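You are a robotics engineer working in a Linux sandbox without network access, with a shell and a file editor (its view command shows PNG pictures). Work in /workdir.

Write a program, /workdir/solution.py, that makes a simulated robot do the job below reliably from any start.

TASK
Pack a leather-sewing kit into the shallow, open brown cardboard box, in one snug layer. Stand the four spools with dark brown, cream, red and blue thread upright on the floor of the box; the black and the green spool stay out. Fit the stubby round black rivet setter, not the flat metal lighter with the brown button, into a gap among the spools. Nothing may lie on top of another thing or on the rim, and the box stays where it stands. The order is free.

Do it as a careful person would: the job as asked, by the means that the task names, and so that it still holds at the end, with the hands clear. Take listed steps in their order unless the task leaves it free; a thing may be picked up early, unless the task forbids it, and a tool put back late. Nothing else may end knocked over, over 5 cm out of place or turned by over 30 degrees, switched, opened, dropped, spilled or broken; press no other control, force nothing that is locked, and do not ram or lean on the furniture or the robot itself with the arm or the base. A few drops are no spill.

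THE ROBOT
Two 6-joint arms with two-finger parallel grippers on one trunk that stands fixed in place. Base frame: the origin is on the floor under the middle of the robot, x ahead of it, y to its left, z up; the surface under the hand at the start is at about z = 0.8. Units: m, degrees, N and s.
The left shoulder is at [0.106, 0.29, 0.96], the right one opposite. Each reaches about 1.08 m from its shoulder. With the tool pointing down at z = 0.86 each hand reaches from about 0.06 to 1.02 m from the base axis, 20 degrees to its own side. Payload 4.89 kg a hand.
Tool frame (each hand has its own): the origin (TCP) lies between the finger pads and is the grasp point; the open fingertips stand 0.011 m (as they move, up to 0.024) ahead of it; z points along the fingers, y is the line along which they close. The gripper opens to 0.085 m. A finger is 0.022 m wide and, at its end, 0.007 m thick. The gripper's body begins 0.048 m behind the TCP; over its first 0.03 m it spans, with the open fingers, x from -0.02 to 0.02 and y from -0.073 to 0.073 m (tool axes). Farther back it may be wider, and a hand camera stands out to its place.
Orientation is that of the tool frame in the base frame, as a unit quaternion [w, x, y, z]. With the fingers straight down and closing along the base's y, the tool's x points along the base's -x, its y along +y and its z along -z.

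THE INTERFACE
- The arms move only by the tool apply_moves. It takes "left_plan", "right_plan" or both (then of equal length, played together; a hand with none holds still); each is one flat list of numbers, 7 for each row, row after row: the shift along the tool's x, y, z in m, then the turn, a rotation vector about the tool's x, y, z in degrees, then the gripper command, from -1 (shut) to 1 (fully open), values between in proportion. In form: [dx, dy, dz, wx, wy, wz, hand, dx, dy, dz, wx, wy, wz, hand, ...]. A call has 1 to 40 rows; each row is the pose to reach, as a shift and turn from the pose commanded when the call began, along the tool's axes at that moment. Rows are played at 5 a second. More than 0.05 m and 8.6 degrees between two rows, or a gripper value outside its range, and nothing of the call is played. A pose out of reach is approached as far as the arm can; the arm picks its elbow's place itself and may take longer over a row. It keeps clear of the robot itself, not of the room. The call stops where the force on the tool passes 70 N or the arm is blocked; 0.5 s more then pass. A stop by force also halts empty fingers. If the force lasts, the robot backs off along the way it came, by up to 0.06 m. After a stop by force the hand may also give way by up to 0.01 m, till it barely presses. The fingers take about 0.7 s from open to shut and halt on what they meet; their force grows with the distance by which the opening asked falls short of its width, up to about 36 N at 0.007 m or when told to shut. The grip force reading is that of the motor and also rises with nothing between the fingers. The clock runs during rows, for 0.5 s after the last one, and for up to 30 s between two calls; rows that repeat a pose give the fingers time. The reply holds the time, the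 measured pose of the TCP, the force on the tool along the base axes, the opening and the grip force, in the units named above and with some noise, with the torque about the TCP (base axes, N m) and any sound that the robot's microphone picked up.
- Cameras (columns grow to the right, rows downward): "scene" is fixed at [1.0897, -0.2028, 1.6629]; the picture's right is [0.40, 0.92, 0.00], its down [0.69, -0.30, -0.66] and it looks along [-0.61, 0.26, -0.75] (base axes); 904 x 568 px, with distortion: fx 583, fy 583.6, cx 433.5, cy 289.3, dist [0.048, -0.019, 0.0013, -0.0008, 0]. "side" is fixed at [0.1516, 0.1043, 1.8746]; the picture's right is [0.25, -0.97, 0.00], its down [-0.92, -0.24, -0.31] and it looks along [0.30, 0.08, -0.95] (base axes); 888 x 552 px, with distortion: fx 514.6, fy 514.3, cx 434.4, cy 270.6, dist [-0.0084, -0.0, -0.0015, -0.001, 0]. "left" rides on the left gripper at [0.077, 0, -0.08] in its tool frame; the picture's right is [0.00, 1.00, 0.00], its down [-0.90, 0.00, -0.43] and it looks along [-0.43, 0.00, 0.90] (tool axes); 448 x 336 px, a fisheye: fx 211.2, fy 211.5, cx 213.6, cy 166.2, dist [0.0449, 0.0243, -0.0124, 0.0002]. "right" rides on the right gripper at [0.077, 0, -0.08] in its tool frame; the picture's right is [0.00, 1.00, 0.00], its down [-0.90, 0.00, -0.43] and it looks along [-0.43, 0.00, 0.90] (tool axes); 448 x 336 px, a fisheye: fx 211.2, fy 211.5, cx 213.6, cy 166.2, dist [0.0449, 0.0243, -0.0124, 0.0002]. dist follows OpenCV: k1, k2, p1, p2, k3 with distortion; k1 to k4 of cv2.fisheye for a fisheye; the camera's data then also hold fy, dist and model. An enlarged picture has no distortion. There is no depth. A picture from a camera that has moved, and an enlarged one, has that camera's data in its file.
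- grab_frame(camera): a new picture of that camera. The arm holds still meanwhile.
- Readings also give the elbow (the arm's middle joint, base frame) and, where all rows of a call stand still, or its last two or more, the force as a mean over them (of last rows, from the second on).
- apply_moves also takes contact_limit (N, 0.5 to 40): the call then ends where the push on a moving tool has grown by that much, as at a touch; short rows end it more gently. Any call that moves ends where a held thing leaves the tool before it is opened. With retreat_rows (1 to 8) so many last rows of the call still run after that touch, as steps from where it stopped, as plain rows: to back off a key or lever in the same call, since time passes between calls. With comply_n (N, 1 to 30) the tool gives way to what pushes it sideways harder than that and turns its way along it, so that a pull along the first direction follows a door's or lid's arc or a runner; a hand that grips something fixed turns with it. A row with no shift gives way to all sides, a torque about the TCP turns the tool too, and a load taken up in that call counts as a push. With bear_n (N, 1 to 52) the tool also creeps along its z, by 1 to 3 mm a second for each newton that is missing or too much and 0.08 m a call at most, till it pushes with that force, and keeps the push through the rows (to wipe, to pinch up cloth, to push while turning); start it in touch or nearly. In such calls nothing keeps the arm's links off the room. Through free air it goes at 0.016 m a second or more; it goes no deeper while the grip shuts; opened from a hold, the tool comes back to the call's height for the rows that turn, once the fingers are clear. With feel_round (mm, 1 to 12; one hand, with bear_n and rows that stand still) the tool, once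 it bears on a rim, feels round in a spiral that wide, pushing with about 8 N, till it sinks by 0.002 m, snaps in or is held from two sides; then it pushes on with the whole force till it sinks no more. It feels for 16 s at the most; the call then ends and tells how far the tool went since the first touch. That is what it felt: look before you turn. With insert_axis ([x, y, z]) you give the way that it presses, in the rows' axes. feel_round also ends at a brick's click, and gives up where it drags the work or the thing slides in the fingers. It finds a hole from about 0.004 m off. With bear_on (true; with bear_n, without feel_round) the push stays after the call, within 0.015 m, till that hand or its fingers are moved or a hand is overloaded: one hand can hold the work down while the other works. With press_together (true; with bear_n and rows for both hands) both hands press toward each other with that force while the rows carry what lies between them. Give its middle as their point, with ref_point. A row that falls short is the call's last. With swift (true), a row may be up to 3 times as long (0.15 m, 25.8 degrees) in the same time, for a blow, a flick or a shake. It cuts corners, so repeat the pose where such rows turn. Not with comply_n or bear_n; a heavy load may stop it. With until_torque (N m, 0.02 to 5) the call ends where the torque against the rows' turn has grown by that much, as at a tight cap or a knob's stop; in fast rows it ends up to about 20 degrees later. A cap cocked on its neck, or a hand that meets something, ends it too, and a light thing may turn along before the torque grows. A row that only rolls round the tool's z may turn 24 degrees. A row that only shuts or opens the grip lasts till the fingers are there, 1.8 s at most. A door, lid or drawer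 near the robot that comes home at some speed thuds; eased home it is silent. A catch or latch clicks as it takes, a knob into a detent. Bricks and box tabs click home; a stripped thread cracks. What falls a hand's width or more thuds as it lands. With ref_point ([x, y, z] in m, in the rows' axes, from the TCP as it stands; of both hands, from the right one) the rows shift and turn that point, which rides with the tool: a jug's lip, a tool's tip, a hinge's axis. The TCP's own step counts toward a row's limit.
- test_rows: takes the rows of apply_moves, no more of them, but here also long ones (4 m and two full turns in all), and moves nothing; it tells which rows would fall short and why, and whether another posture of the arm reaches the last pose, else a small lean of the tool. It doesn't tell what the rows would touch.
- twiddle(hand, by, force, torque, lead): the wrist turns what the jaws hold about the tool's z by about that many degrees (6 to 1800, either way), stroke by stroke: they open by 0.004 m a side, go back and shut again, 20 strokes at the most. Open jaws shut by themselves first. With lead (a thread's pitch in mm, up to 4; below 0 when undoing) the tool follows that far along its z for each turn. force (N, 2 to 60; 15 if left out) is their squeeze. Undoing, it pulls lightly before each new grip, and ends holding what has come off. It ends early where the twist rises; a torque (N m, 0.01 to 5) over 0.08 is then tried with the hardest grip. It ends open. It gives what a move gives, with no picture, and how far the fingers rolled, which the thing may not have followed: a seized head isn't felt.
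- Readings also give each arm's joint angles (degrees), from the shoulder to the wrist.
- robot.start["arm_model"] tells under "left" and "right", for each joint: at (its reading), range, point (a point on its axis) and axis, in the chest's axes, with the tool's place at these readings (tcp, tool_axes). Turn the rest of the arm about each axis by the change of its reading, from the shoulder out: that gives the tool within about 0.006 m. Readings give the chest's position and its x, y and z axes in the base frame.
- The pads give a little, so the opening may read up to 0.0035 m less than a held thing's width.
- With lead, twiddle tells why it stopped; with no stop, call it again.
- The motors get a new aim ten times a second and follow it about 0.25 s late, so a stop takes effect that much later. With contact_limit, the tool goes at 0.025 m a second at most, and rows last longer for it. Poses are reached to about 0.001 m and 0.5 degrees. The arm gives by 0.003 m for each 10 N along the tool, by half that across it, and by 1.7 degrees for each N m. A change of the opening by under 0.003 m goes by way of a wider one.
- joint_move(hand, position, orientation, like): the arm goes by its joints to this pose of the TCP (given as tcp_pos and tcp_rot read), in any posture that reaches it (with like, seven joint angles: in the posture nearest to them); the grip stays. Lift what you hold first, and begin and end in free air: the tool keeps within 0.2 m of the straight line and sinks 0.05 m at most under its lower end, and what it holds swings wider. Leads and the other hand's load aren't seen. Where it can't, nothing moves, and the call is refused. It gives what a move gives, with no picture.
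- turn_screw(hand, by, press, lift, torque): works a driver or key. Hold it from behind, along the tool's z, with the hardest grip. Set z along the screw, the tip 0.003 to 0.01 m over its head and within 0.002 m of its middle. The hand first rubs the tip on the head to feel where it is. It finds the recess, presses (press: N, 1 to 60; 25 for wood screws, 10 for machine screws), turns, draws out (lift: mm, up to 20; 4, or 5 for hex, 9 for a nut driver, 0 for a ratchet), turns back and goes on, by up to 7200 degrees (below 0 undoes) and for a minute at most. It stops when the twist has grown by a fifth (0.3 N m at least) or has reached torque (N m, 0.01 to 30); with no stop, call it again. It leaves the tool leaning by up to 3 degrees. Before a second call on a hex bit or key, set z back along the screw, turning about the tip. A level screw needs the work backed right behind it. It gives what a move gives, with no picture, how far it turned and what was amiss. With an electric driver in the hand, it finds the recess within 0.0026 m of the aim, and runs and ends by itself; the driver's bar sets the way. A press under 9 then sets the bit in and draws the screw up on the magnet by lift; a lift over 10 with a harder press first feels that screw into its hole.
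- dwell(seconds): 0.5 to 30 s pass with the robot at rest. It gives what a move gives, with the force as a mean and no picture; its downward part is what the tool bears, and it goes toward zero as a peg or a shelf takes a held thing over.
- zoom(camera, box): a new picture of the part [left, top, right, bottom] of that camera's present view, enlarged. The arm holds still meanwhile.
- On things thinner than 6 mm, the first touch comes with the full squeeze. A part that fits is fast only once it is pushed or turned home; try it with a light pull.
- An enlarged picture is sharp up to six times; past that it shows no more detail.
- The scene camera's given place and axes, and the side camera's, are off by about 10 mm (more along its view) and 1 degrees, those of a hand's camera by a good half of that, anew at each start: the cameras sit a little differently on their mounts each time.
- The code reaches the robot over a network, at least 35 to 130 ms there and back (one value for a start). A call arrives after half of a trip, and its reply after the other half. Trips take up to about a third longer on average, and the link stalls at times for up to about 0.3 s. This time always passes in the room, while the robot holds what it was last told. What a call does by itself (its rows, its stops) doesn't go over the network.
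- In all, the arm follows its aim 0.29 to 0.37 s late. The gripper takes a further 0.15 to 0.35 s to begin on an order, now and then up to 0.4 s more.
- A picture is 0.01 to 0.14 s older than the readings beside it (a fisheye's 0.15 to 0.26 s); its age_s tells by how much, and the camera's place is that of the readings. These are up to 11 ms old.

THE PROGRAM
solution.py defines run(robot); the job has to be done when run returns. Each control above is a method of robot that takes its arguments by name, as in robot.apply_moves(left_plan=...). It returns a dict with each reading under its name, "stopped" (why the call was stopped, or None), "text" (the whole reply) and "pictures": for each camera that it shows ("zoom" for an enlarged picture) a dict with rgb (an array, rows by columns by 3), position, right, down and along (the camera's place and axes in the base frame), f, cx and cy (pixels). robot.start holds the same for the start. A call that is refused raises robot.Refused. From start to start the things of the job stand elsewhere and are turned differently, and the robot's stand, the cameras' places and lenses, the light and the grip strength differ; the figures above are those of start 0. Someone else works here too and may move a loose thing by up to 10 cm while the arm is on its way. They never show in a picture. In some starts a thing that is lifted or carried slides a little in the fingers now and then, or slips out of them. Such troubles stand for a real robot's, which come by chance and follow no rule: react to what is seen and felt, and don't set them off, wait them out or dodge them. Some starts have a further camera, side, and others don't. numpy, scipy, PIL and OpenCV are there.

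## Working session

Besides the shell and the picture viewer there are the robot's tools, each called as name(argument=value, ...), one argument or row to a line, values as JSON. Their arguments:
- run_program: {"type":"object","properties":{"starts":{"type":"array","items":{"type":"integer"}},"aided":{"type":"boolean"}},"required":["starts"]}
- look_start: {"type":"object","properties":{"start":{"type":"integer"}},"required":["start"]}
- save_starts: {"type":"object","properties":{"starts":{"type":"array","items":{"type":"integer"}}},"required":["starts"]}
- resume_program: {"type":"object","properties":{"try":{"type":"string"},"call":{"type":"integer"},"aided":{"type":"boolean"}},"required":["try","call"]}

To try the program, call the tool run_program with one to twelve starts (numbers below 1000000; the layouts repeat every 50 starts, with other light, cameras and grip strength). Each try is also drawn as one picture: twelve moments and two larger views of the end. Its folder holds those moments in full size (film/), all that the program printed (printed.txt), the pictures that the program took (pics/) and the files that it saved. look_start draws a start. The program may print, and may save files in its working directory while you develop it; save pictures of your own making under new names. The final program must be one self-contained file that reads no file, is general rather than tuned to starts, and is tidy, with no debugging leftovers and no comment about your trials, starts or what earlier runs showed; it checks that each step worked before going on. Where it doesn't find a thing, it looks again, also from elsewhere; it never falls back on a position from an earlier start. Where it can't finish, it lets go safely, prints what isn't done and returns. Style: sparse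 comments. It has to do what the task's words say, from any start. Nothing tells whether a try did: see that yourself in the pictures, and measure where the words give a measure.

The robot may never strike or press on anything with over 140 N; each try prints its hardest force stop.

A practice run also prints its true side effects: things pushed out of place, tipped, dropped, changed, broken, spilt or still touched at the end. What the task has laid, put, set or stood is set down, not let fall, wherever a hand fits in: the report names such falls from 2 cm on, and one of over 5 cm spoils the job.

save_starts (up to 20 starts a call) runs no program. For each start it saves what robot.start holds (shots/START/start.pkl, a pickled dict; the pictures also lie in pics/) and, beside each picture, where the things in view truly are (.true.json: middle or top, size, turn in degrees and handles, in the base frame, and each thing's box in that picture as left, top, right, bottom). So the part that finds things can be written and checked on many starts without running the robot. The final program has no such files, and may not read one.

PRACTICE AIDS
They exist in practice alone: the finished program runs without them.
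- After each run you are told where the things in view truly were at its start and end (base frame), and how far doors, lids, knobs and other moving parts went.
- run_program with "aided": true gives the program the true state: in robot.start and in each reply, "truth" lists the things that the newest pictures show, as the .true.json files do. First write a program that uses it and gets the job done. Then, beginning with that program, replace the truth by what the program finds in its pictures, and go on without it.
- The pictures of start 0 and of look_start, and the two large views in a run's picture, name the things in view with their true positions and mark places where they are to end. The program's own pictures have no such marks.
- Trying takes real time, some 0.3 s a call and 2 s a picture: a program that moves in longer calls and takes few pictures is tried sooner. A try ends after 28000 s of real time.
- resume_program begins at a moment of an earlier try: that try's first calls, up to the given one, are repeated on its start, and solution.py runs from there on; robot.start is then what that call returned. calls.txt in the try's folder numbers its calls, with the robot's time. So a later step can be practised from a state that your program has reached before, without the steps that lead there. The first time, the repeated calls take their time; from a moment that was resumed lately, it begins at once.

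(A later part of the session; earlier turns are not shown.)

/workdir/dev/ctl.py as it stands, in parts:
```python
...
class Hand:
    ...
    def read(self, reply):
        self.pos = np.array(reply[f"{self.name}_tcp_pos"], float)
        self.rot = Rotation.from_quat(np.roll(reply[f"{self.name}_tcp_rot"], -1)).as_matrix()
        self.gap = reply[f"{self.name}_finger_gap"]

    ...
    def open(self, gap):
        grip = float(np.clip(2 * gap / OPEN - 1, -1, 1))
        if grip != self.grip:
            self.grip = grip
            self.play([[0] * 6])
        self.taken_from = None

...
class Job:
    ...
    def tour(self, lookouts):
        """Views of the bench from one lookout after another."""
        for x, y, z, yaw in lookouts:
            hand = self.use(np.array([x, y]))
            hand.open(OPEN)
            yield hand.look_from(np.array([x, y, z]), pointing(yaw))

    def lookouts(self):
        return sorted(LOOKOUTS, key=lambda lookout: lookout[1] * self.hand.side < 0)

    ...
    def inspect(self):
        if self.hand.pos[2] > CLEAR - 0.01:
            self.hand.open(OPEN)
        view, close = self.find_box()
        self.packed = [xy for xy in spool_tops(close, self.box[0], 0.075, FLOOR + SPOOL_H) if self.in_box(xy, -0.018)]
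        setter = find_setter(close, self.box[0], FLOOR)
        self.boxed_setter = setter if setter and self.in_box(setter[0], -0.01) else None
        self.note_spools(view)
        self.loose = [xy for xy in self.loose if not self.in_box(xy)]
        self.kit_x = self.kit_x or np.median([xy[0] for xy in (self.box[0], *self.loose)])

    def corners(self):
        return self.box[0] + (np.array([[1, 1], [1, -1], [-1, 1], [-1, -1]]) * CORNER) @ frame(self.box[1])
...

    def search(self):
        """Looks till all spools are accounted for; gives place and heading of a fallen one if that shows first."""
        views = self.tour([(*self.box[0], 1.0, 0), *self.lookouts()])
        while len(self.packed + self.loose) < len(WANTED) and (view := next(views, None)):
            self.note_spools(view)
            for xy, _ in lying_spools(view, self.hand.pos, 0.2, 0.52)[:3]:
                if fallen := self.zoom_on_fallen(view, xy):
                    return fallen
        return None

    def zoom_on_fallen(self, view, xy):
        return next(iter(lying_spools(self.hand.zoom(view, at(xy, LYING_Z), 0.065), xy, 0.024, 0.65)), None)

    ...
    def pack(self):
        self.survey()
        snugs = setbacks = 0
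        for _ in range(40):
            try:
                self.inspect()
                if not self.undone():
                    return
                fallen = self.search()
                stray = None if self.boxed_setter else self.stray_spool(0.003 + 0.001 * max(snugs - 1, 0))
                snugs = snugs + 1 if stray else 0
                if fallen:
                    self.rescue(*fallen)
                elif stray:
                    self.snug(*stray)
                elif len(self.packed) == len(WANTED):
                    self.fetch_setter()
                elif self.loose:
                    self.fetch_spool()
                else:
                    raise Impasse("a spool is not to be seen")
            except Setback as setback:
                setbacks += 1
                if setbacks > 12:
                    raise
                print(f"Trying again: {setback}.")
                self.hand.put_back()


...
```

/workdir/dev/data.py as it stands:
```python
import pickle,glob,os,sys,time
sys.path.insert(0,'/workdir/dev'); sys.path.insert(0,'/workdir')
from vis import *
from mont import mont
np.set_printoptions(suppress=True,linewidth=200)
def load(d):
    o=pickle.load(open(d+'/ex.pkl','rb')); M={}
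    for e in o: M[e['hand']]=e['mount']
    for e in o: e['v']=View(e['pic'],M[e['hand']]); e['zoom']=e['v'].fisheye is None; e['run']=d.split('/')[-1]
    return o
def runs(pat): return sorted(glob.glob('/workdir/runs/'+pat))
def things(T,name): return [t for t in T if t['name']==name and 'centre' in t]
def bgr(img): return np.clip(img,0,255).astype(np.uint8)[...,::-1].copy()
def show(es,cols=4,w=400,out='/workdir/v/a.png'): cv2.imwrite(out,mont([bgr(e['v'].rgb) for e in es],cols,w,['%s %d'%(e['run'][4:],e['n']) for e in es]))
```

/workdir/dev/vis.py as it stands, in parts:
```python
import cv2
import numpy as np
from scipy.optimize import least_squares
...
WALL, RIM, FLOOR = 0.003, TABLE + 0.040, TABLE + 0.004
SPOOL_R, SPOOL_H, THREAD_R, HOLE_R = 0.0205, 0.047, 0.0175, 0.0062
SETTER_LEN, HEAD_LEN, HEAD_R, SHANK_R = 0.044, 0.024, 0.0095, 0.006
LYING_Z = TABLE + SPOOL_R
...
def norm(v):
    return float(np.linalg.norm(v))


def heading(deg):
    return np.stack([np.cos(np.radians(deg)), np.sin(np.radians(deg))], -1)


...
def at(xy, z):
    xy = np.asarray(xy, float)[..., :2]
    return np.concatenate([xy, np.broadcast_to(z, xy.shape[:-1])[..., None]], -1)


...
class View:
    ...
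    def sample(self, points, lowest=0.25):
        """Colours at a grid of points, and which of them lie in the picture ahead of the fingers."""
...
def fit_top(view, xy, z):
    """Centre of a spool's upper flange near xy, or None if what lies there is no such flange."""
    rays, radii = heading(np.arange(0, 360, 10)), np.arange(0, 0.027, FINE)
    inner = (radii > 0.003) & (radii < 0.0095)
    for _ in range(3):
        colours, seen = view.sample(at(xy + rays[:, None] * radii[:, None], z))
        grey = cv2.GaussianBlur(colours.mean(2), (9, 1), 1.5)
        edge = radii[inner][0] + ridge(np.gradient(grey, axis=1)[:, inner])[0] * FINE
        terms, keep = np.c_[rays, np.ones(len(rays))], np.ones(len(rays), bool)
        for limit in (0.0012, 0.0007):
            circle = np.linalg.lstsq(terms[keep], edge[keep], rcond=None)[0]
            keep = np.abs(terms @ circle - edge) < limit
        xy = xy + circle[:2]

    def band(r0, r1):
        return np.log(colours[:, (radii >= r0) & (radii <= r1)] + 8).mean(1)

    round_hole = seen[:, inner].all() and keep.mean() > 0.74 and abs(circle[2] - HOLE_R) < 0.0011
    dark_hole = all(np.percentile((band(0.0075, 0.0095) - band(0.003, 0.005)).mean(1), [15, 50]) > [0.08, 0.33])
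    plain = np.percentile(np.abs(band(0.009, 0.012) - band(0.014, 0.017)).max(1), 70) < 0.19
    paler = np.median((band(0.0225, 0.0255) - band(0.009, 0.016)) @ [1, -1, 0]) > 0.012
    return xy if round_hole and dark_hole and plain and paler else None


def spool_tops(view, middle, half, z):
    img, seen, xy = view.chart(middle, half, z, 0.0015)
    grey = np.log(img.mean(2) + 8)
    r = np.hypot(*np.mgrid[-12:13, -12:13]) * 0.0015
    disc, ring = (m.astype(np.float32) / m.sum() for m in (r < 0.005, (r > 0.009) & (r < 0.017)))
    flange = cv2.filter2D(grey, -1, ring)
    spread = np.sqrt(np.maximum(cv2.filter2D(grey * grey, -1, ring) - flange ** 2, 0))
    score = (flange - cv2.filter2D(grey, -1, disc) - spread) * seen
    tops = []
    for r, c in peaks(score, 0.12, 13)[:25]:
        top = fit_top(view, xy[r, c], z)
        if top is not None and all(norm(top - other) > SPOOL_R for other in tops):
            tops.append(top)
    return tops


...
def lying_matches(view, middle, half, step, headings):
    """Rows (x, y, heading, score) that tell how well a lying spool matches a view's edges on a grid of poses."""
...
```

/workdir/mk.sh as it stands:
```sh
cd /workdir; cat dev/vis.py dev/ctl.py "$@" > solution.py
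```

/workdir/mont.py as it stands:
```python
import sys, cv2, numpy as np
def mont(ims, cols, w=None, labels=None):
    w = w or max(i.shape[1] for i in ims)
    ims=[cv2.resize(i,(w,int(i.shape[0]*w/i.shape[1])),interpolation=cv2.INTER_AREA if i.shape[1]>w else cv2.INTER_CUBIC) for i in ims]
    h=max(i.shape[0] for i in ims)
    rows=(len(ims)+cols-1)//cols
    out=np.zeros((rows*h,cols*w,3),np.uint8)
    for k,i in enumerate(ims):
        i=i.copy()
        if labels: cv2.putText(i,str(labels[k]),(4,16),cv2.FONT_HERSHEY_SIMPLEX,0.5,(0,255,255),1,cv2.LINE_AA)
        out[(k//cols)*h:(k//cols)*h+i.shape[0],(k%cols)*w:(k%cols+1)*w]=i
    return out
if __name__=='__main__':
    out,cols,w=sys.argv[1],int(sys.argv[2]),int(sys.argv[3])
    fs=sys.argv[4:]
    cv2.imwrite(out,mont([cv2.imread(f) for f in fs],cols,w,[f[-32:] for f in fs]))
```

```bash
cd /workdir && sed -n '/^205 /,/^258 /p;/^423 /,/^545 /p' runs/018_start106/log.txt | grep -v " look<" | cut -c1-170 | awk 'NR<130'
```

```text
205 312.3 l _bad_carry<fetch_spool [0.5003, 0.0524, 0.9157] gap 0.0399 F [0.0, -0.5, 0.1]  thread[-1, 0, 17] tilt0 
   NEW [0.484, 0.09, 0.819] hand dist 0.105
206 313.8 l _bad_carry<fetch_spool [0.5003, 0.0525, 0.9155] gap 0.0514 F [-0.8, 0.4, 0.7]  
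>>> Trying again: DROPPED #2 [  4. -69.] [('threa', [0.484, 0.09, 0.819], 90)].
209 316.3 l open<release<put_back [0.5003, 0.0525, 0.9155] gap 0.0617 F [-0.4, -0.4, -0.2]  
210 317.8 l open<inspect [0.5003, 0.0525, 0.9155] gap 0.0851 F [-0.6, -0.6, -0.1]  
211 318.9 l fly<look_from<find_box<inspect [0.5174, 0.0009, 0.9694] gap 0.0851 F [-0.8, -0.2, 0.0]  
214 319.9 zoom zoom<find_box<inspect
215 324.3 l fly<park<use<tour<search [0.4487, 0.4822, 1.1203] gap 0.0851 F [-1.0, -0.4, 0.1]  
216 327.6 r fly<look_from<tour<search [0.4741, -0.0101, 0.9992] gap 0.0854 F [0.2, -0.6, -0.3]  
219 335.3 r fly<park<use<tour<search [0.4506, -0.4825, 1.1204] gap 0.0854 F [-0.2, -0.6, -0.3]  
220 338.0 l fly<look_from<tour<search [0.4196, 0.0971, 1.058] gap 0.0851 F [-0.4, -0.1, -0.6]  
223 339.1 zoom zoom<zoom_on_fallen<search
224 344.6 l fly<look_from<tour<search [0.4194, 0.352, 1.0582] gap 0.0851 F [0.3, 0.3, 0.1]  
227 351.1 l fly<look_from<tour<search [0.4214, 0.6009, 1.0621] gap 0.0851 F [-0.7, 0.3, 0.4]  
230 357.1 l fly<look_from<tour<search [0.6206, 0.4492, 1.1484] gap 0.0851 F [0.7, 0.4, 0.2]  
233 363.8 l fly<look_from<tour<search [0.6181, 0.1208, 1.1534] gap 0.0851 F [0.1, -0.4, 0.4]  
236 364.9 zoom zoom<zoom_on_fallen<search
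237 371.1 l fly<look_from<measure_fallen<rescue [0.5038, 0.1359, 0.9488] gap 0.0851 F [0.1, 0.1, -0.8]  
240 372.2 zoom zoom<zoom_on_fallen<measure_fallen<rescue
241 374.2 l open<shift_fallen<rescue [0.5039, 0.1359, 0.9487] gap 0.0493 F [-0.6, -0.3, 1.9]  
242 375.5 l settle<shift_fallen<rescue [0.4838, 0.09, 0.8844] gap 0.0493 F [-0.7, 0.0, 0.4]  
243 376.4 l settle<shift_fallen<rescue [0.4823, 0.0918, 0.8845] gap 0.0493 F [-0.8, -0.8, 0.8]  
244 379.2 l lower<pick<shift_fallen<rescue [0.4814, 0.0916, 0.8352] gap 0.0493 F [0.9, 0.9, 0.6]  thread[0, -3, 16] tilt90 thread[57, -5, 8] tilt0 
245 380.5 l open<grasp<pick<shift_fallen<rescue [0.4816, 0.0916, 0.8355] gap 0.0376 F [0.4, 0.0, 0.0]  thread[0, -1, 16] tilt90 thread[57, -5, 9] tilt0 
246 382.0 l rise<fly<shift_fallen<rescue [0.4808, 0.0915, 0.9158] gap 0.0376 F [0.2, 0.6, 0.0]  thread[0, 0, 17] tilt90 
247 385.5 l fly<shift_fallen<rescue [0.4199, 0.5009, 0.9158] gap 0.0376 F [0.2, 0.3, -0.3]  thread[0, 0, 17] tilt90 
248 389.8 l lower<set_down<shift_fallen<rescue [0.421, 0.4995, 0.8355] gap 0.0376 F [0.4, -0.5, 0.0]  thread[0, 0, 17] tilt90 stopped in row 18 (left hand): the force on 
249 391.7 l open<release<set_down<shift_fallen<rescue [0.421, 0.4995, 0.8355] gap 0.0476 F [-0.3, 1.7, -0.5]  thread[0, 0, 17] tilt90 
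250 393.2 l rise<release<set_down<shift_fallen<rescue [0.4217, 0.4979, 0.914] gap 0.0476 F [0.3, 0.2, 0.5]  
251 394.8 l open<measure_fallen<rescue [0.4218, 0.4988, 0.9137] gap 0.0852 F [0.1, 0.4, 0.0]  
252 395.9 l fly<look_from<measure_fallen<rescue [0.4189, 0.5481, 0.951] gap 0.0852 F [0.3, 0.1, -0.8]  
255 396.9 zoom zoom<zoom_on_fallen<measure_fallen<rescue
>>> Trying again: the fallen spool is not where it was.
256 402.3 l fly<look_from<find_box<inspect [0.4678, 0.0231, 0.9672] gap 0.0852 F [0.7, -0.5, 0.7]  
257 403.6 l fly<look_from<find_box<inspect [0.4762, -0.0554, 0.9707] gap 0.0852 F [-1.0, 0.1, -0.4]  
423 732.8 zoom zoom<zoom_on_fallen<measure_fallen<rescue
>>> Trying again: the fallen spool is not where it was.
424 738.2 l fly<look_from<find_box<inspect [0.465, 0.0229, 0.9676] gap 0.0852 F [-0.1, 0.5, 0.3]  
425 739.5 l fly<look_from<find_box<inspect [0.4742, -0.0576, 0.9709] gap 0.0852 F [-0.1, 0.1, 0.2]  
428 740.6 zoom zoom<find_box<inspect
429 745.2 l fly<park<use<tour<search [0.455, 0.4813, 1.1204] gap 0.0852 F [0.7, 0.7, -0.2]  
430 748.6 r fly<look_from<tour<search [0.4713, -0.0098, 0.9976] gap 0.0854 F [1.1, 0.3, 0.1]  
433 756.4 r fly<park<use<tour<search [0.4511, -0.4798, 1.1176] gap 0.0854 F [-0.3, -0.7, -0.5]  
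434 759.1 l fly<look_from<tour<search [0.4185, 0.099, 1.0606] gap 0.0852 F [-0.4, -0.1, 0.2]  
437 765.6 l fly<look_from<tour<search [0.4181, 0.3507, 1.0568] gap 0.0852 F [0.2, 0.6, 0.3]  
440 772.0 l fly<look_from<tour<search [0.4226, 0.6, 1.0619] gap 0.0852 F [1.1, 0.5, -1.3]  
443 773.1 zoom zoom<zoom_on_fallen<search
444 780.1 l fly<look_from<measure_fallen<rescue [0.4183, 0.5497, 0.9487] gap 0.0852 F [0.0, 0.2, -0.7]  
447 781.2 zoom zoom<zoom_on_fallen<measure_fallen<rescue
448 783.2 l open<shift_fallen<rescue [0.4175, 0.5502, 0.9489] gap 0.0573 F [0.6, -0.1, 0.0]  
449 786.3 l settle<shift_fallen<rescue [0.4211, 0.4991, 0.885] gap 0.0573 F [-0.3, 1.2, -0.2]  
450 787.2 l settle<shift_fallen<rescue [0.4199, 0.4999, 0.8853] gap 0.0573 F [-0.1, 0.6, 0.0]  
451 790.1 l lower<pick<shift_fallen<rescue [0.4202, 0.4995, 0.833] gap 0.0573 F [-0.4, 0.7, -0.2]  thread[-1, -1, 14] tilt90 
452 792.2 l open<grasp<pick<shift_fallen<rescue [0.4201, 0.4994, 0.833] gap 0.0469 F [0.5, -0.4, 0.2]  thread[-1, 0, 14] tilt90 
453 794.0 l rise<fly<shift_fallen<rescue [0.4214, 0.4997, 0.915] gap 0.0469 F [0.9, -0.2, 0.0]  thread[-1, 0, 14] tilt90 
454 794.9 l fly<shift_fallen<rescue [0.4196, 0.4997, 0.9161] gap 0.0469 F [0.2, -0.3, 0.6]  thread[0, 0, 14] tilt90 
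455 799.3 l lower<set_down<shift_fallen<rescue [0.4184, 0.5001, 0.8332] gap 0.0469 F [0.0, -0.3, -0.2]  thread[-1, 0, 14] tilt90 stopped in row 18 (left hand): the force 
456 800.6 l open<release<set_down<shift_fallen<rescue [0.4185, 0.5001, 0.8332] gap 0.0576 F [0.5, 0.0, -0.5]  thread[-1, 0, 14] tilt90 
457 802.3 l rise<release<set_down<shift_fallen<rescue [0.4196, 0.4988, 0.9157] gap 0.0576 F [0.4, -1.0, 0.7]  
458 803.8 l open<measure_fallen<rescue [0.4197, 0.4988, 0.9157] gap 0.0855 F [0.5, 0.2, 0.3]  
459 806.9 l fly<look_from<measure_fallen<rescue [0.4203, 0.551, 0.9497] gap 0.0855 F [-0.5, -0.7, 0.9]  
462 808.0 zoom zoom<zoom_on_fallen<measure_fallen<rescue
>>> Trying again: the fallen spool is not where it was.
463 813.3 l fly<look_from<find_box<inspect [0.4677, 0.0212, 0.9673] gap 0.0855 F [0.5, 0.5, -0.7]  
464 814.6 l fly<look_from<find_box<inspect [0.4734, -0.057, 0.9708] gap 0.0855 F [0.2, 0.5, -1.2]  
467 815.7 zoom zoom<find_box<inspect
468 820.3 l fly<park<use<tour<search [0.4484, 0.4804, 1.1186] gap 0.0855 F [0.9, -0.2, -0.2]  
469 823.6 r fly<look_from<tour<search [0.475, -0.0103, 0.9999] gap 0.0854 F [-0.4, -0.4, -0.2]  
472 831.4 r fly<park<use<tour<search [0.4498, -0.4797, 1.1189] gap 0.0854 F [0.4, -0.3, 0.2]  
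473 834.3 l fly<look_from<tour<search [0.4227, 0.0996, 1.0619] gap 0.0855 F [-0.5, 0.2, 0.3]  
476 840.0 l open<next_spool<fetch_spool [0.4234, 0.0993, 1.0615] gap 0.0651 F [-0.3, 0.9, -0.1]  
477 842.1 l fly<next_spool<fetch_spool [0.373, 0.2889, 0.9125] gap 0.0651 F [-0.1, 0.4, 0.4]  
   NEW [0.372, 0.33, 0.824] hand dist 0.074
478 843.2 l settle<next_spool<fetch_spool [0.3772, 0.2878, 0.8851] gap 0.0651 F [0.9, -1.3, -0.4]  
   NEW [0.366, 0.372, 0.823] hand dist 0.104
479 844.1 l settle<next_spool<fetch_spool [0.3772, 0.2888, 0.8851] gap 0.0651 F [0.6, 0.7, 0.1]  
480 845.0 l settle<next_spool<fetch_spool [0.3758, 0.2889, 0.8848] gap 0.0651 F [-0.4, 0.0, 0.0]  
483 847.5 l rise<fly<look_from<next_spool<fetch_spool [0.3752, 0.2876, 0.9154] gap 0.0651 F [0.4, 0.2, -1.1]  
484 849.0 l fly<look_from<next_spool<fetch_spool [0.3764, 0.29, 1.0595] gap 0.0651 F [-0.7, 0.0, -0.1]  
487 852.2 l fly<next_spool<fetch_spool [0.3642, 0.3691, 0.9143] gap 0.0651 F [0.7, 0.0, 0.6]  
488 853.4 l settle<next_spool<fetch_spool [0.3651, 0.3737, 0.8859] gap 0.0651 F [0.0, 0.4, -0.6]  
489 854.3 l settle<next_spool<fetch_spool [0.3664, 0.3726, 0.8852] gap 0.0651 F [0.2, -0.2, 0.6]  
490 855.2 l settle<next_spool<fetch_spool [0.3658, 0.3728, 0.8843] gap 0.0651 F [0.4, 0.7, 0.0]  
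493 857.4 l settle<fetch_spool [0.3668, 0.3718, 0.8805] gap 0.0651 F [0.8, 0.3, -0.1]  thread[1, 0, 58] tilt0 
494 858.4 l settle<fetch_spool [0.3656, 0.3719, 0.8803] gap 0.0651 F [0.5, -0.1, 0.5]  thread[-1, 0, 57] tilt0 
495 860.7 l lower<pick<fetch_spool [0.365, 0.372, 0.8418] gap 0.0651 F [-0.3, 0.2, 0.2]  thread[-1, 0, 19] tilt0 
496 862.6 l open<grasp<pick<fetch_spool [0.365, 0.3719, 0.8418] gap 0.0408 F [-0.1, -0.7, 0.3]  thread[-1, 0, 18] tilt0 
497 864.1 l rise<fetch_spool [0.3645, 0.3725, 0.915] gap 0.0405 F [0.1, 0.0, -0.4]  thread[-1, 0, 18] tilt0 
498 867.6 l fly<carry<_bad_carry<fetch_spool [0.4801, -0.0298, 0.9122] gap 0.0388 F [-0.1, -0.7, -0.7]  thread[0, 0, 18] tilt0 
499 868.6 l settle<carry<_bad_carry<fetch_spool [0.4798, -0.0291, 0.9156] gap 0.0388 F [-0.4, 0.5, -0.6]  thread[1, 0, 19] tilt1 
502 869.6 zoom zoom<carry<_bad_carry<fetch_spool
503 873.7 l lower<set_down<fetch_spool [0.4791, -0.0293, 0.8459] gap 0.0388 F [0.5, -0.6, 2.1]  thread[0, 0, 18] tilt0 thread[-50, 21, 19] tilt0 stopped in row 16 (left h
504 875.0 l open<release<set_down<fetch_spool [0.4791, -0.0293, 0.8459] gap 0.0489 F [-0.2, 0.0, 1.0]  thread[0, 0, 19] tilt0 thread[-50, 21, 19] tilt0 
505 876.6 l rise<release<set_down<fetch_spool [0.4791, -0.0291, 0.9151] gap 0.0489 F [-0.3, 0.0, 0.4]  
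506 878.1 l open<inspect [0.4789, -0.029, 0.9148] gap 0.0851 F [-0.4, -0.1, 0.2]  
507 879.2 l fly<look_from<find_box<inspect [0.52, 0.0027, 0.9709] gap 0.0851 F [0.4, -0.1, -0.7]  
510 880.3 zoom zoom<find_box<inspect
511 883.0 l open<snug [0.5201, 0.0027, 0.9705] gap 0.0536 F [0.7, -0.2, 0.2]  
512 884.1 l fly<snug [0.4767, -0.028, 0.9166] gap 0.0536 F [0.0, 0.6, 0.2]  
513 885.0 l settle<snug [0.4779, -0.0293, 0.8837] gap 0.0536 F [-0.5, 1.1, -0.4]  thread[-2, 0, 57] tilt0 
514 885.9 l settle<snug [0.4785, -0.0291, 0.8841] gap 0.0536 F [1.2, 0.5, -0.1]  thread[0, 0, 57] tilt0 
515 886.8 l settle<snug [0.4785, -0.0291, 0.8855] gap 0.0536 F [0.5, 0.5, 0.2]  thread[0, 0, 59] tilt0 
516 888.5 l lower<pick<snug [0.4786, -0.028, 0.8656] gap 0.0536 F [-0.1, 0.1, -0.3]  thread[0, -1, 39] tilt0 
517 890.5 l open<grasp<pick<snug [0.4784, -0.0281, 0.8657] gap 0.0388 F [-0.1, 0.1, 2.1]  thread[0, 0, 39] tilt0 
518 891.4 l snug [0.4775, -0.0294, 0.8661] gap 0.0388 F [0.5, -0.2, -0.3]  thread[0, 0, 38] tilt0 
519 893.5 l settle<snug [0.4891, -0.0587, 0.8685] gap 0.0388 F [0.0, -0.3, -0.1]  thread[0, 0, 38] tilt0 
520 894.7 l lower<snug [0.4896, -0.0588, 0.8657] gap 0.0388 F [-0.8, 0.5, 0.4]  thread[1, 0, 38] tilt0 stopped in row 2 (left hand): the force on the tool changed by as m
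521 895.6 l lower<snug [0.4904, -0.0586, 0.8683] gap 0.0388 F [0.0, -1.4, 0.2]  thread[1, 0, 38] tilt0 
522 896.8 l lower<snug [0.4894, -0.0589, 0.8654] gap 0.0388 F [0.0, -0.3, 0.7]  thread[0, 0, 37] tilt0 stopped in row 2 (left hand): the force on the tool changed by as m
523 898.6 l open<release<snug [0.4894, -0.0588, 0.8654] gap 0.0489 F [0.2, -0.7, -0.1]  thread[0, 0, 38] tilt0 
524 899.9 l rise<release<snug [0.4895, -0.0602, 0.9166] gap 0.0489 F [0.4, 0.1, 0.5]  
525 901.4 l open<inspect [0.4894, -0.0603, 0.9168] gap 0.0854 F [-0.2, 0.3, -0.4]  
526 902.7 l fly<look_from<find_box<inspect [0.52, 0.0052, 0.9701] gap 0.0854 F [0.1, -0.2, -0.4]  
529 903.8 zoom zoom<find_box<inspect
530 906.5 l open<next_spool<fetch_spool [0.5199, 0.005, 0.9698] gap 0.0654 F [0.5, 0.3, 0.2]  
531 909.6 l fly<next_spool<fetch_spool [0.4061, 0.4424, 0.9147] gap 0.0654 F [0.1, 0.2, 0.2]  
532 910.7 l settle<next_spool<fetch_spool [0.413, 0.4454, 0.8849] gap 0.0654 F [0.5, 0.0, -0.2]  
533 911.6 l settle<next_spool<fetch_spool [0.4123, 0.4445, 0.8848] gap 0.0654 F [-0.2, 0.4, -0.3]  
536 914.1 l rise<fly<look_from<next_spool<fetch_spool [0.4124, 0.4448, 0.9155] gap 0.0654 F [-0.9, 0.5, 0.5]  
537 915.6 l fly<look_from<next_spool<fetch_spool [0.4112, 0.4459, 1.0579] gap 0.0654 F [-0.5, 0.2, 0.7]  
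>>> Trying again: no spool could be made out from close by.
540 918.4 l open<release<put_back [0.4114, 0.446, 1.0579] gap 0.075 F [0.6, -0.1, -0.7]  
541 919.7 l open<inspect [0.4115, 0.4466, 1.0579] gap 0.0853 F [-0.5, 0.2, 0.1]  
542 923.2 l fly<look_from<find_box<inspect [0.4919, -0.0563, 0.9706] gap 0.0853 F [-0.3, -0.2, 0.0]  
545 924.3 zoom zoom<find_box<inspect
```

```bash
cd /workdir && cat > dev/t.py <<'E'
from data import *
o=load('/workdir/runs/018_start105'); es=[e for e in o if 210<e['n']<273 and 'next_spool' in e['tag']]
o=load('/workdir/runs/018_start106'); e2=[e for e in o if e['n'] in (223,236,240,255,443,447,462,535)]
for e in e2:
    if e['zoom']:
        v=e['v'];ray=v.axes[:,2]; mid=(v.pos+ray*(LYING_Z-v.pos[2])/ray[2])[:2]
        mid=np.array([0.42,0.5]) if e['n']>250 else np.array([0.484,0.09])
        print(e['n'],np.round(lying_matches(v,mid,0.005,0.001,np.arange(0,180,2))[:,3].max(),2))
print([e['n'] for e in es])
show(es[-8:]+e2,4,400)
E
python3 dev/t.py
```

```text
223 0.44
236 0.82
240 0.78
255 0.63
443 0.77
447 0.63
462 0.64
[214, 218, 224, 253, 257, 263, 266, 272]
```

View /workdir/v/a.png

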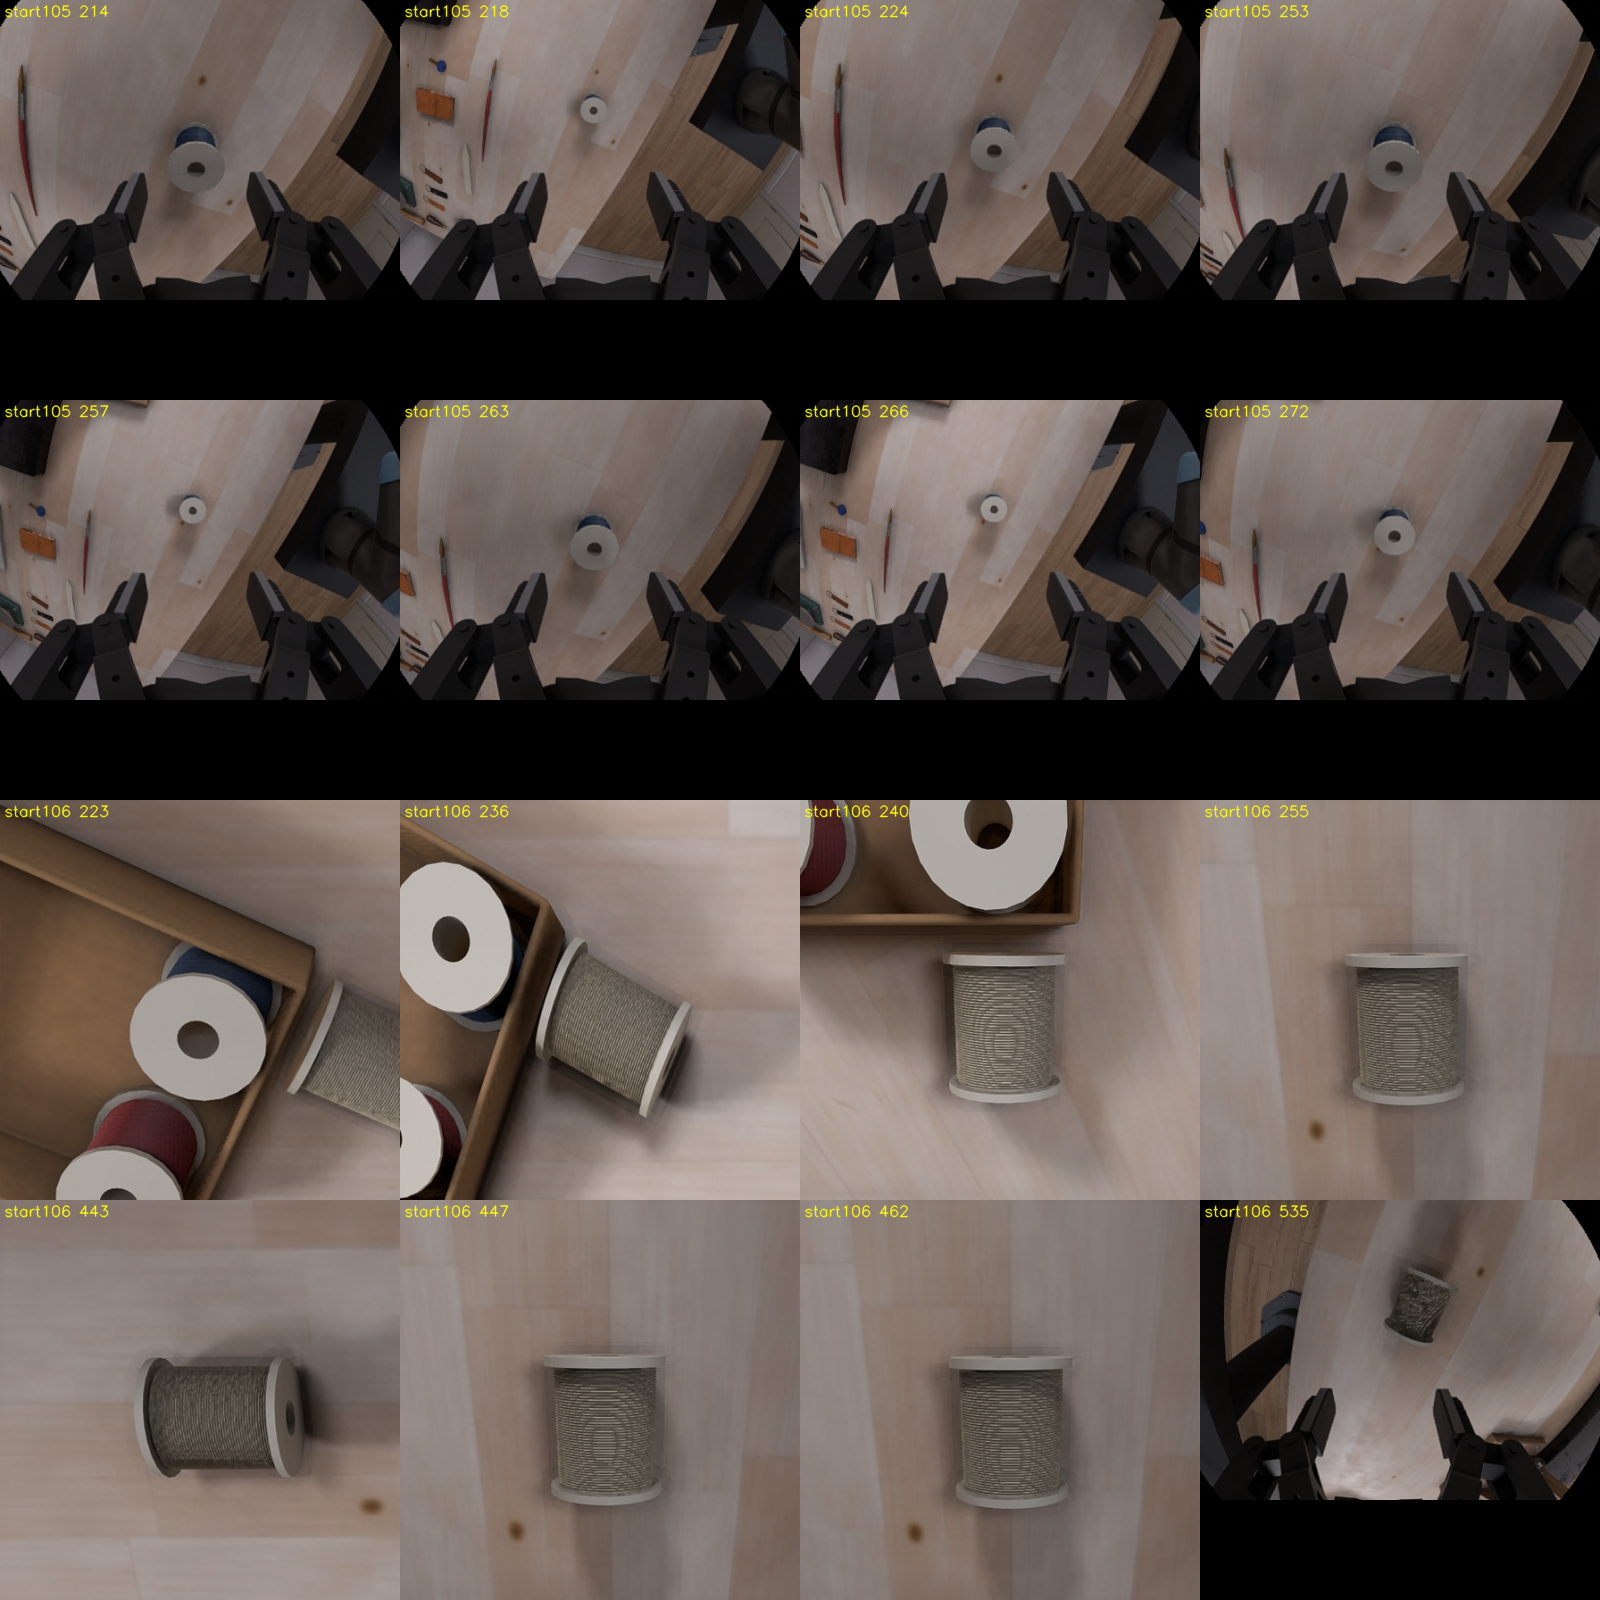

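```bash
cd /workdir && cat dev/tq.py
```

```text
from data import *
import vis,inspect
src=inspect.getsource(vis.fit_top)
src=src[:src.index('    round_hole')]+'''    step=(band(0.0075,0.0095)-band(0.003,0.005)).mean(1)
    return xy,[seen[:, inner].all(),keep.mean(),circle[2]*1000,np.percentile((flange - band(0.002, 0.0045)).mean(1), 15),np.percentile(step,15),np.percentile(step,50),np.percentile(np.abs(band(0.009, 0.012) - band(0.014, 0.017)).max(1), 70),np.median((beyond - flange) @ [1, -1, 0])]
'''
exec(src.replace('def fit_top','def q_top'))
def cands(view,middle,half,z):
    img, seen, xy = view.chart(middle, half, z, 0.0015)
    grey = np.log(img.mean(2) + 8)
    r = np.hypot(*np.mgrid[-12:13, -12:13]) * 0.0015
    disc, ring = (m.astype(np.float32) / m.sum() for m in (r < 0.005, (r > 0.009) & (r < 0.017)))
    flange = cv2.filter2D(grey, -1, ring)
    spread = np.sqrt(np.maximum(cv2.filter2D(grey * grey, -1, ring) - flange ** 2, 0))
    score = (flange - cv2.filter2D(grey, -1, disc) - 2 * spread) * seen
    score2 = (flange - cv2.filter2D(grey, -1, disc) - 1 * spread) * seen
    return score,score2,xy
rows={}; fp=[]
for d in sum((runs(p) for p in sys.argv[1:]),[]):
    if not os.path.exists(d+'/ex.pkl'): continue
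    o=load(d); last=None; nn=0
    for e in o:
        v=e['v']
        if 'next_spool' in e['tag']:
            nn+=1
            if nn>22: continue
        S=[np.array(t['centre']) for t in things(e['truth'],'thread spool')]
        sc=None
        for t in things(e['truth'],'thread spool'):
            c=np.array(t['centre'])
            if t['tilt']>3 or c[2]>0.83 or c[0]>0.9: continue
            z=c[2]+0.0235
            if not v.sample(at(c[:2]+0.012*heading(np.arange(0,360,30))[None],z))[1].all(): continue
            if norm(c[:2]-v.pos[:2])>1.1*(v.pos[2]-z) or 'carry' in e['tag']: continue
            xy,q=q_top(v,c[:2],z)
            k=('zoom' if e['zoom'] else 'wide')+(' box' if c[2]>0.825 else ' low' if v.pos[2]<0.972 and norm(c[:2]-v.pos[:2])<0.09 else '')
            a,b,_=cands(v,xy,0.021,z)
            rows.setdefault(k,[]).append(q+[a[12:17,12:17].max(),b[12:17,12:17].max(),norm(xy-c[:2])*1000])
        if not e['zoom'] and 'carry' not in e['tag'] and e['n']%2==0:
            a,b,xy=cands(v,v.pos,0.36,0.847)
            for r,c in peaks(b,0.06,13)[:25]:
                p,q=q_top(v,xy[r,c],0.847)
                if all(norm(p-s[:2])>0.02 for s in S) and q[0] and q[1]>0.7 and abs(q[2]-6.2)<1.1 and q[6]<0.2 and q[7]>0.0 and p[0]<0.95: fp.append(q+[a[r,c],b[r,c],*p])
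print('seen keep r dark15 step15 step50 plain paler score score2 err')
for k,a in rows.items(): print(k,len(a)); print(np.round(np.percentile(np.array(a,float),[0,2,50,98,100],axis=0),3))
fp=np.array(fp,float); print(len(fp)); print(np.round(fp[np.argsort(-fp[:,5])][:30],3))
```

```bash
cd /workdir && cat > dev/tq2.py <<'E'
from data import *
import vis,inspect
src=inspect.getsource(vis.fit_top)
src=src[:src.index('    round_hole')]+'''    step=(band(0.0075,0.0095)-band(0.003,0.005)).mean(1)
    return xy,[seen[:, inner].all(),keep.mean(),circle[2]*1000,np.percentile(step,15),np.percentile(step,50),np.percentile(np.abs(band(0.009, 0.012) - band(0.014, 0.017)).max(1), 70),np.median((band(0.0225, 0.0255) - band(0.009, 0.016)) @ [1, -1, 0])]
'''
exec(src.replace('def fit_top','def q_top'))
rows={}
for d in sum((runs(p) for p in sys.argv[1:]),[]):
    if not os.path.exists(d+'/ex.pkl'): continue
    o=load(d); T=[]
    for e in o:
        v=e['v']; T=e['truth'] or T
        if not ('next_spool' in e['tag'] and not e['zoom'] and v.pos[2]<1.04 or e['zoom'] and 'find_box' in e['tag']): continue
        for t in things(T,'thread spool'):
            c=np.array(t['centre'])
            if 3<t['tilt']<177 or c[2]>0.83 or c[0]>0.9: continue
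            z=c[2]+0.0235
            if e['zoom']!=(c[2]>0.825) or norm(c[:2]-v.pos[:2])>0.1: continue
            if not v.sample(at(c[:2]+0.012*heading(np.arange(0,360,30))[None],z))[1].all(): continue
            xy,q=q_top(v,c[:2],z); ok=any(norm(p-c[:2])<0.004 for p in spool_tops(v,c,0.04,z))
            rows.setdefault('zoom' if e['zoom'] else 'wide',[]).append(q+[norm(xy-c[:2])*1000])
            if not ok: print(e['run'],e['n'],e['zoom'],np.round(q,3),'err %.1f'%(norm(xy-c[:2])*1000))
print('seen keep r step15 step50 plain paler err')
for k,a in rows.items(): print(k,len(a)); print(np.round(np.percentile(np.array(a,float),[0,2,50,98,100],axis=0),3))
E
python3 dev/tq2.py '014*' '017*' '018*'
```

```text
018_start105 214 False [1.    0.528 5.672 0.717 0.981 0.03  0.03 ] err 0.9
018_start105 263 False [1.    0.611 5.914 0.701 0.981 0.052 0.064] err 0.4
018_start106 602 False [1.    1.    6.383 0.263 0.903 0.035 0.044] err 1.2
seen keep r step15 step50 plain paler err
wide 89
[[1.    0.528 5.672 0.263 0.677 0.007 0.03  0.196]
 [1.    0.822 6.056 0.354 0.713 0.01  0.032 0.209]
 [1.    1.    6.324 0.705 0.967 0.032 0.074 0.976]
 [1.    1.    6.445 1.14  1.217 0.102 0.15  1.684]
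 [1.    1.    6.482 1.337 1.367 0.129 0.23  2.214]]
zoom 441
[[1.    0.861 6.176 0.635 0.716 0.004 0.071 0.012]
 [1.    1.    6.217 0.665 0.758 0.004 0.086 0.154]
 [1.    1.    6.355 0.945 1.26  0.006 0.197 0.921]
 [1.    1.    6.455 1.435 1.982 0.02  0.262 1.921]
 [1.    1.    6.463 1.569 2.09  0.024 0.339 2.043]]
```

```bash
cd /workdir && sed -i 's/grey = cv2.GaussianBlur(colours.mean(2), (9, 1), 1.5)/grey = cv2.GaussianBlur(colours.mean(2), (9, 1), 1.5) ** 2/; s/for r, c in peaks(score, 0.12, 13)\[:25\]/for r, c in peaks(score, 0.06, 13)[:25]/' dev/vis.py && python3 dev/tq2.py '014*' '017*' '018*' && cat > dev/tq3.py <<'E'
from data import *
import vis_v2
n=a=b=0; fp=[]; fp0=[]
for d in sum((runs(p) for p in sys.argv[1:]),[]):
    if not os.path.exists(d+'/ex.pkl'): continue
    o=load(d)
    for e in o:
        v=e['v']
        if e['zoom'] or 'carry' in e['tag'] or not ('survey' in e['tag'] or e['n']%3==0): continue
        S=[np.array(t['centre']) for t in things(e['truth'],'thread spool')]
        new=spool_tops(v,v.pos,0.36,0.847); old=vis_v2.spool_tops(v,v.pos,0.36,0.847)
        for c in S:
            if c[2]<0.825 and c[0]<0.9: n+=1; a+=any(norm(p-c[:2])<0.008 for p in new); b+=any(norm(p-c[:2])<0.008 for p in old)
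        fp+=[(e['run'],e['n'],p.round(3).tolist()) for p in new if all(norm(p-c[:2])>0.02 for c in S) and p[0]<0.95]
        fp0+=[(e['run'],e['n'],p.round(3).tolist()) for p in old if all(norm(p-c[:2])>0.02 for c in S) and p[0]<0.95]
print(n,'new',a,'old',b); print(fp); print(fp0)
E
python3 dev/tq3.py '014*' '018*' '011*'
```

```text
seen keep r step15 step50 plain paler err
wide 89
[[1.    0.917 6.386 0.261 0.678 0.007 0.03  0.114]
 [1.    0.987 6.442 0.346 0.713 0.011 0.032 0.201]
 [1.    1.    6.547 0.673 0.967 0.032 0.074 0.965]
 [1.    1.    6.628 1.14  1.219 0.101 0.151 1.695]
 [1.    1.    6.647 1.336 1.367 0.129 0.23  2.237]]
zoom 441
[[1.    1.    6.44  0.637 0.72  0.004 0.071 0.03 ]
 [1.    1.    6.451 0.669 0.76  0.004 0.086 0.183]
 [1.    1.    6.519 0.949 1.263 0.006 0.198 0.919]
 [1.    1.    6.581 1.435 1.998 0.02  0.262 1.894]
 [1.    1.    6.596 1.57  2.097 0.023 0.34  2.032]]
1310 new 479 old 476
[('011_start56', 36, [0.382, -0.139])]
[('014_start57', 32, [0.367, -0.247]), ('011_start56', 36, [0.382, -0.139])]
```

```bash
cd /workdir && python3 - <<'E'
s=open('dev/vis.py').read()
s=s.replace("0.047, 0.0175, 0.0062","0.047, 0.0175, 0.0064").replace("import cv2\nimport numpy","from itertools import chain\n\nimport cv2\nimport numpy")
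open('dev/vis.py','w').write(s)
s=open('dev/ctl.py').read()
s=s.replace('''    def search(self):
        """Looks till all spools are accounted for; gives place and heading of a fallen one if that shows first."""
        views = self.tour([(*self.box[0], 1.0, 0), *self.lookouts()])
''','''    def search(self, view):
        """Looks on till all spools are accounted for; gives place and heading of a fallen one if that shows first."""
        views = chain([view], self.tour(self.lookouts()))
''')
s=s.replace("self.hand.pos, 0.2, 0.52)[:3]:","self.hand.pos, 0.2, 0.47)[:4]:").replace("xy, 0.024, 0.65)), None)","xy, 0.024, 0.58)), None)")
s=s.replace('''(self.box[0], *self.loose)])
''','''(self.box[0], *self.loose)])
        return view
''')
s=s.replace('''                self.inspect()
''','''                view = self.inspect()
''').replace("fallen = self.search()","fallen = self.search(view)")
open('dev/ctl.py','w').write(s)
E
sed -i 's/^PLAN = .*/PLAN = lambda rng: [4, 4]/' dev/drop.py; sh mk.sh dev/hook.py dev/drop.py; python3 -c "import ast;ast.parse(open('/workdir/solution.py').read())"
```

```text
(no output)
```

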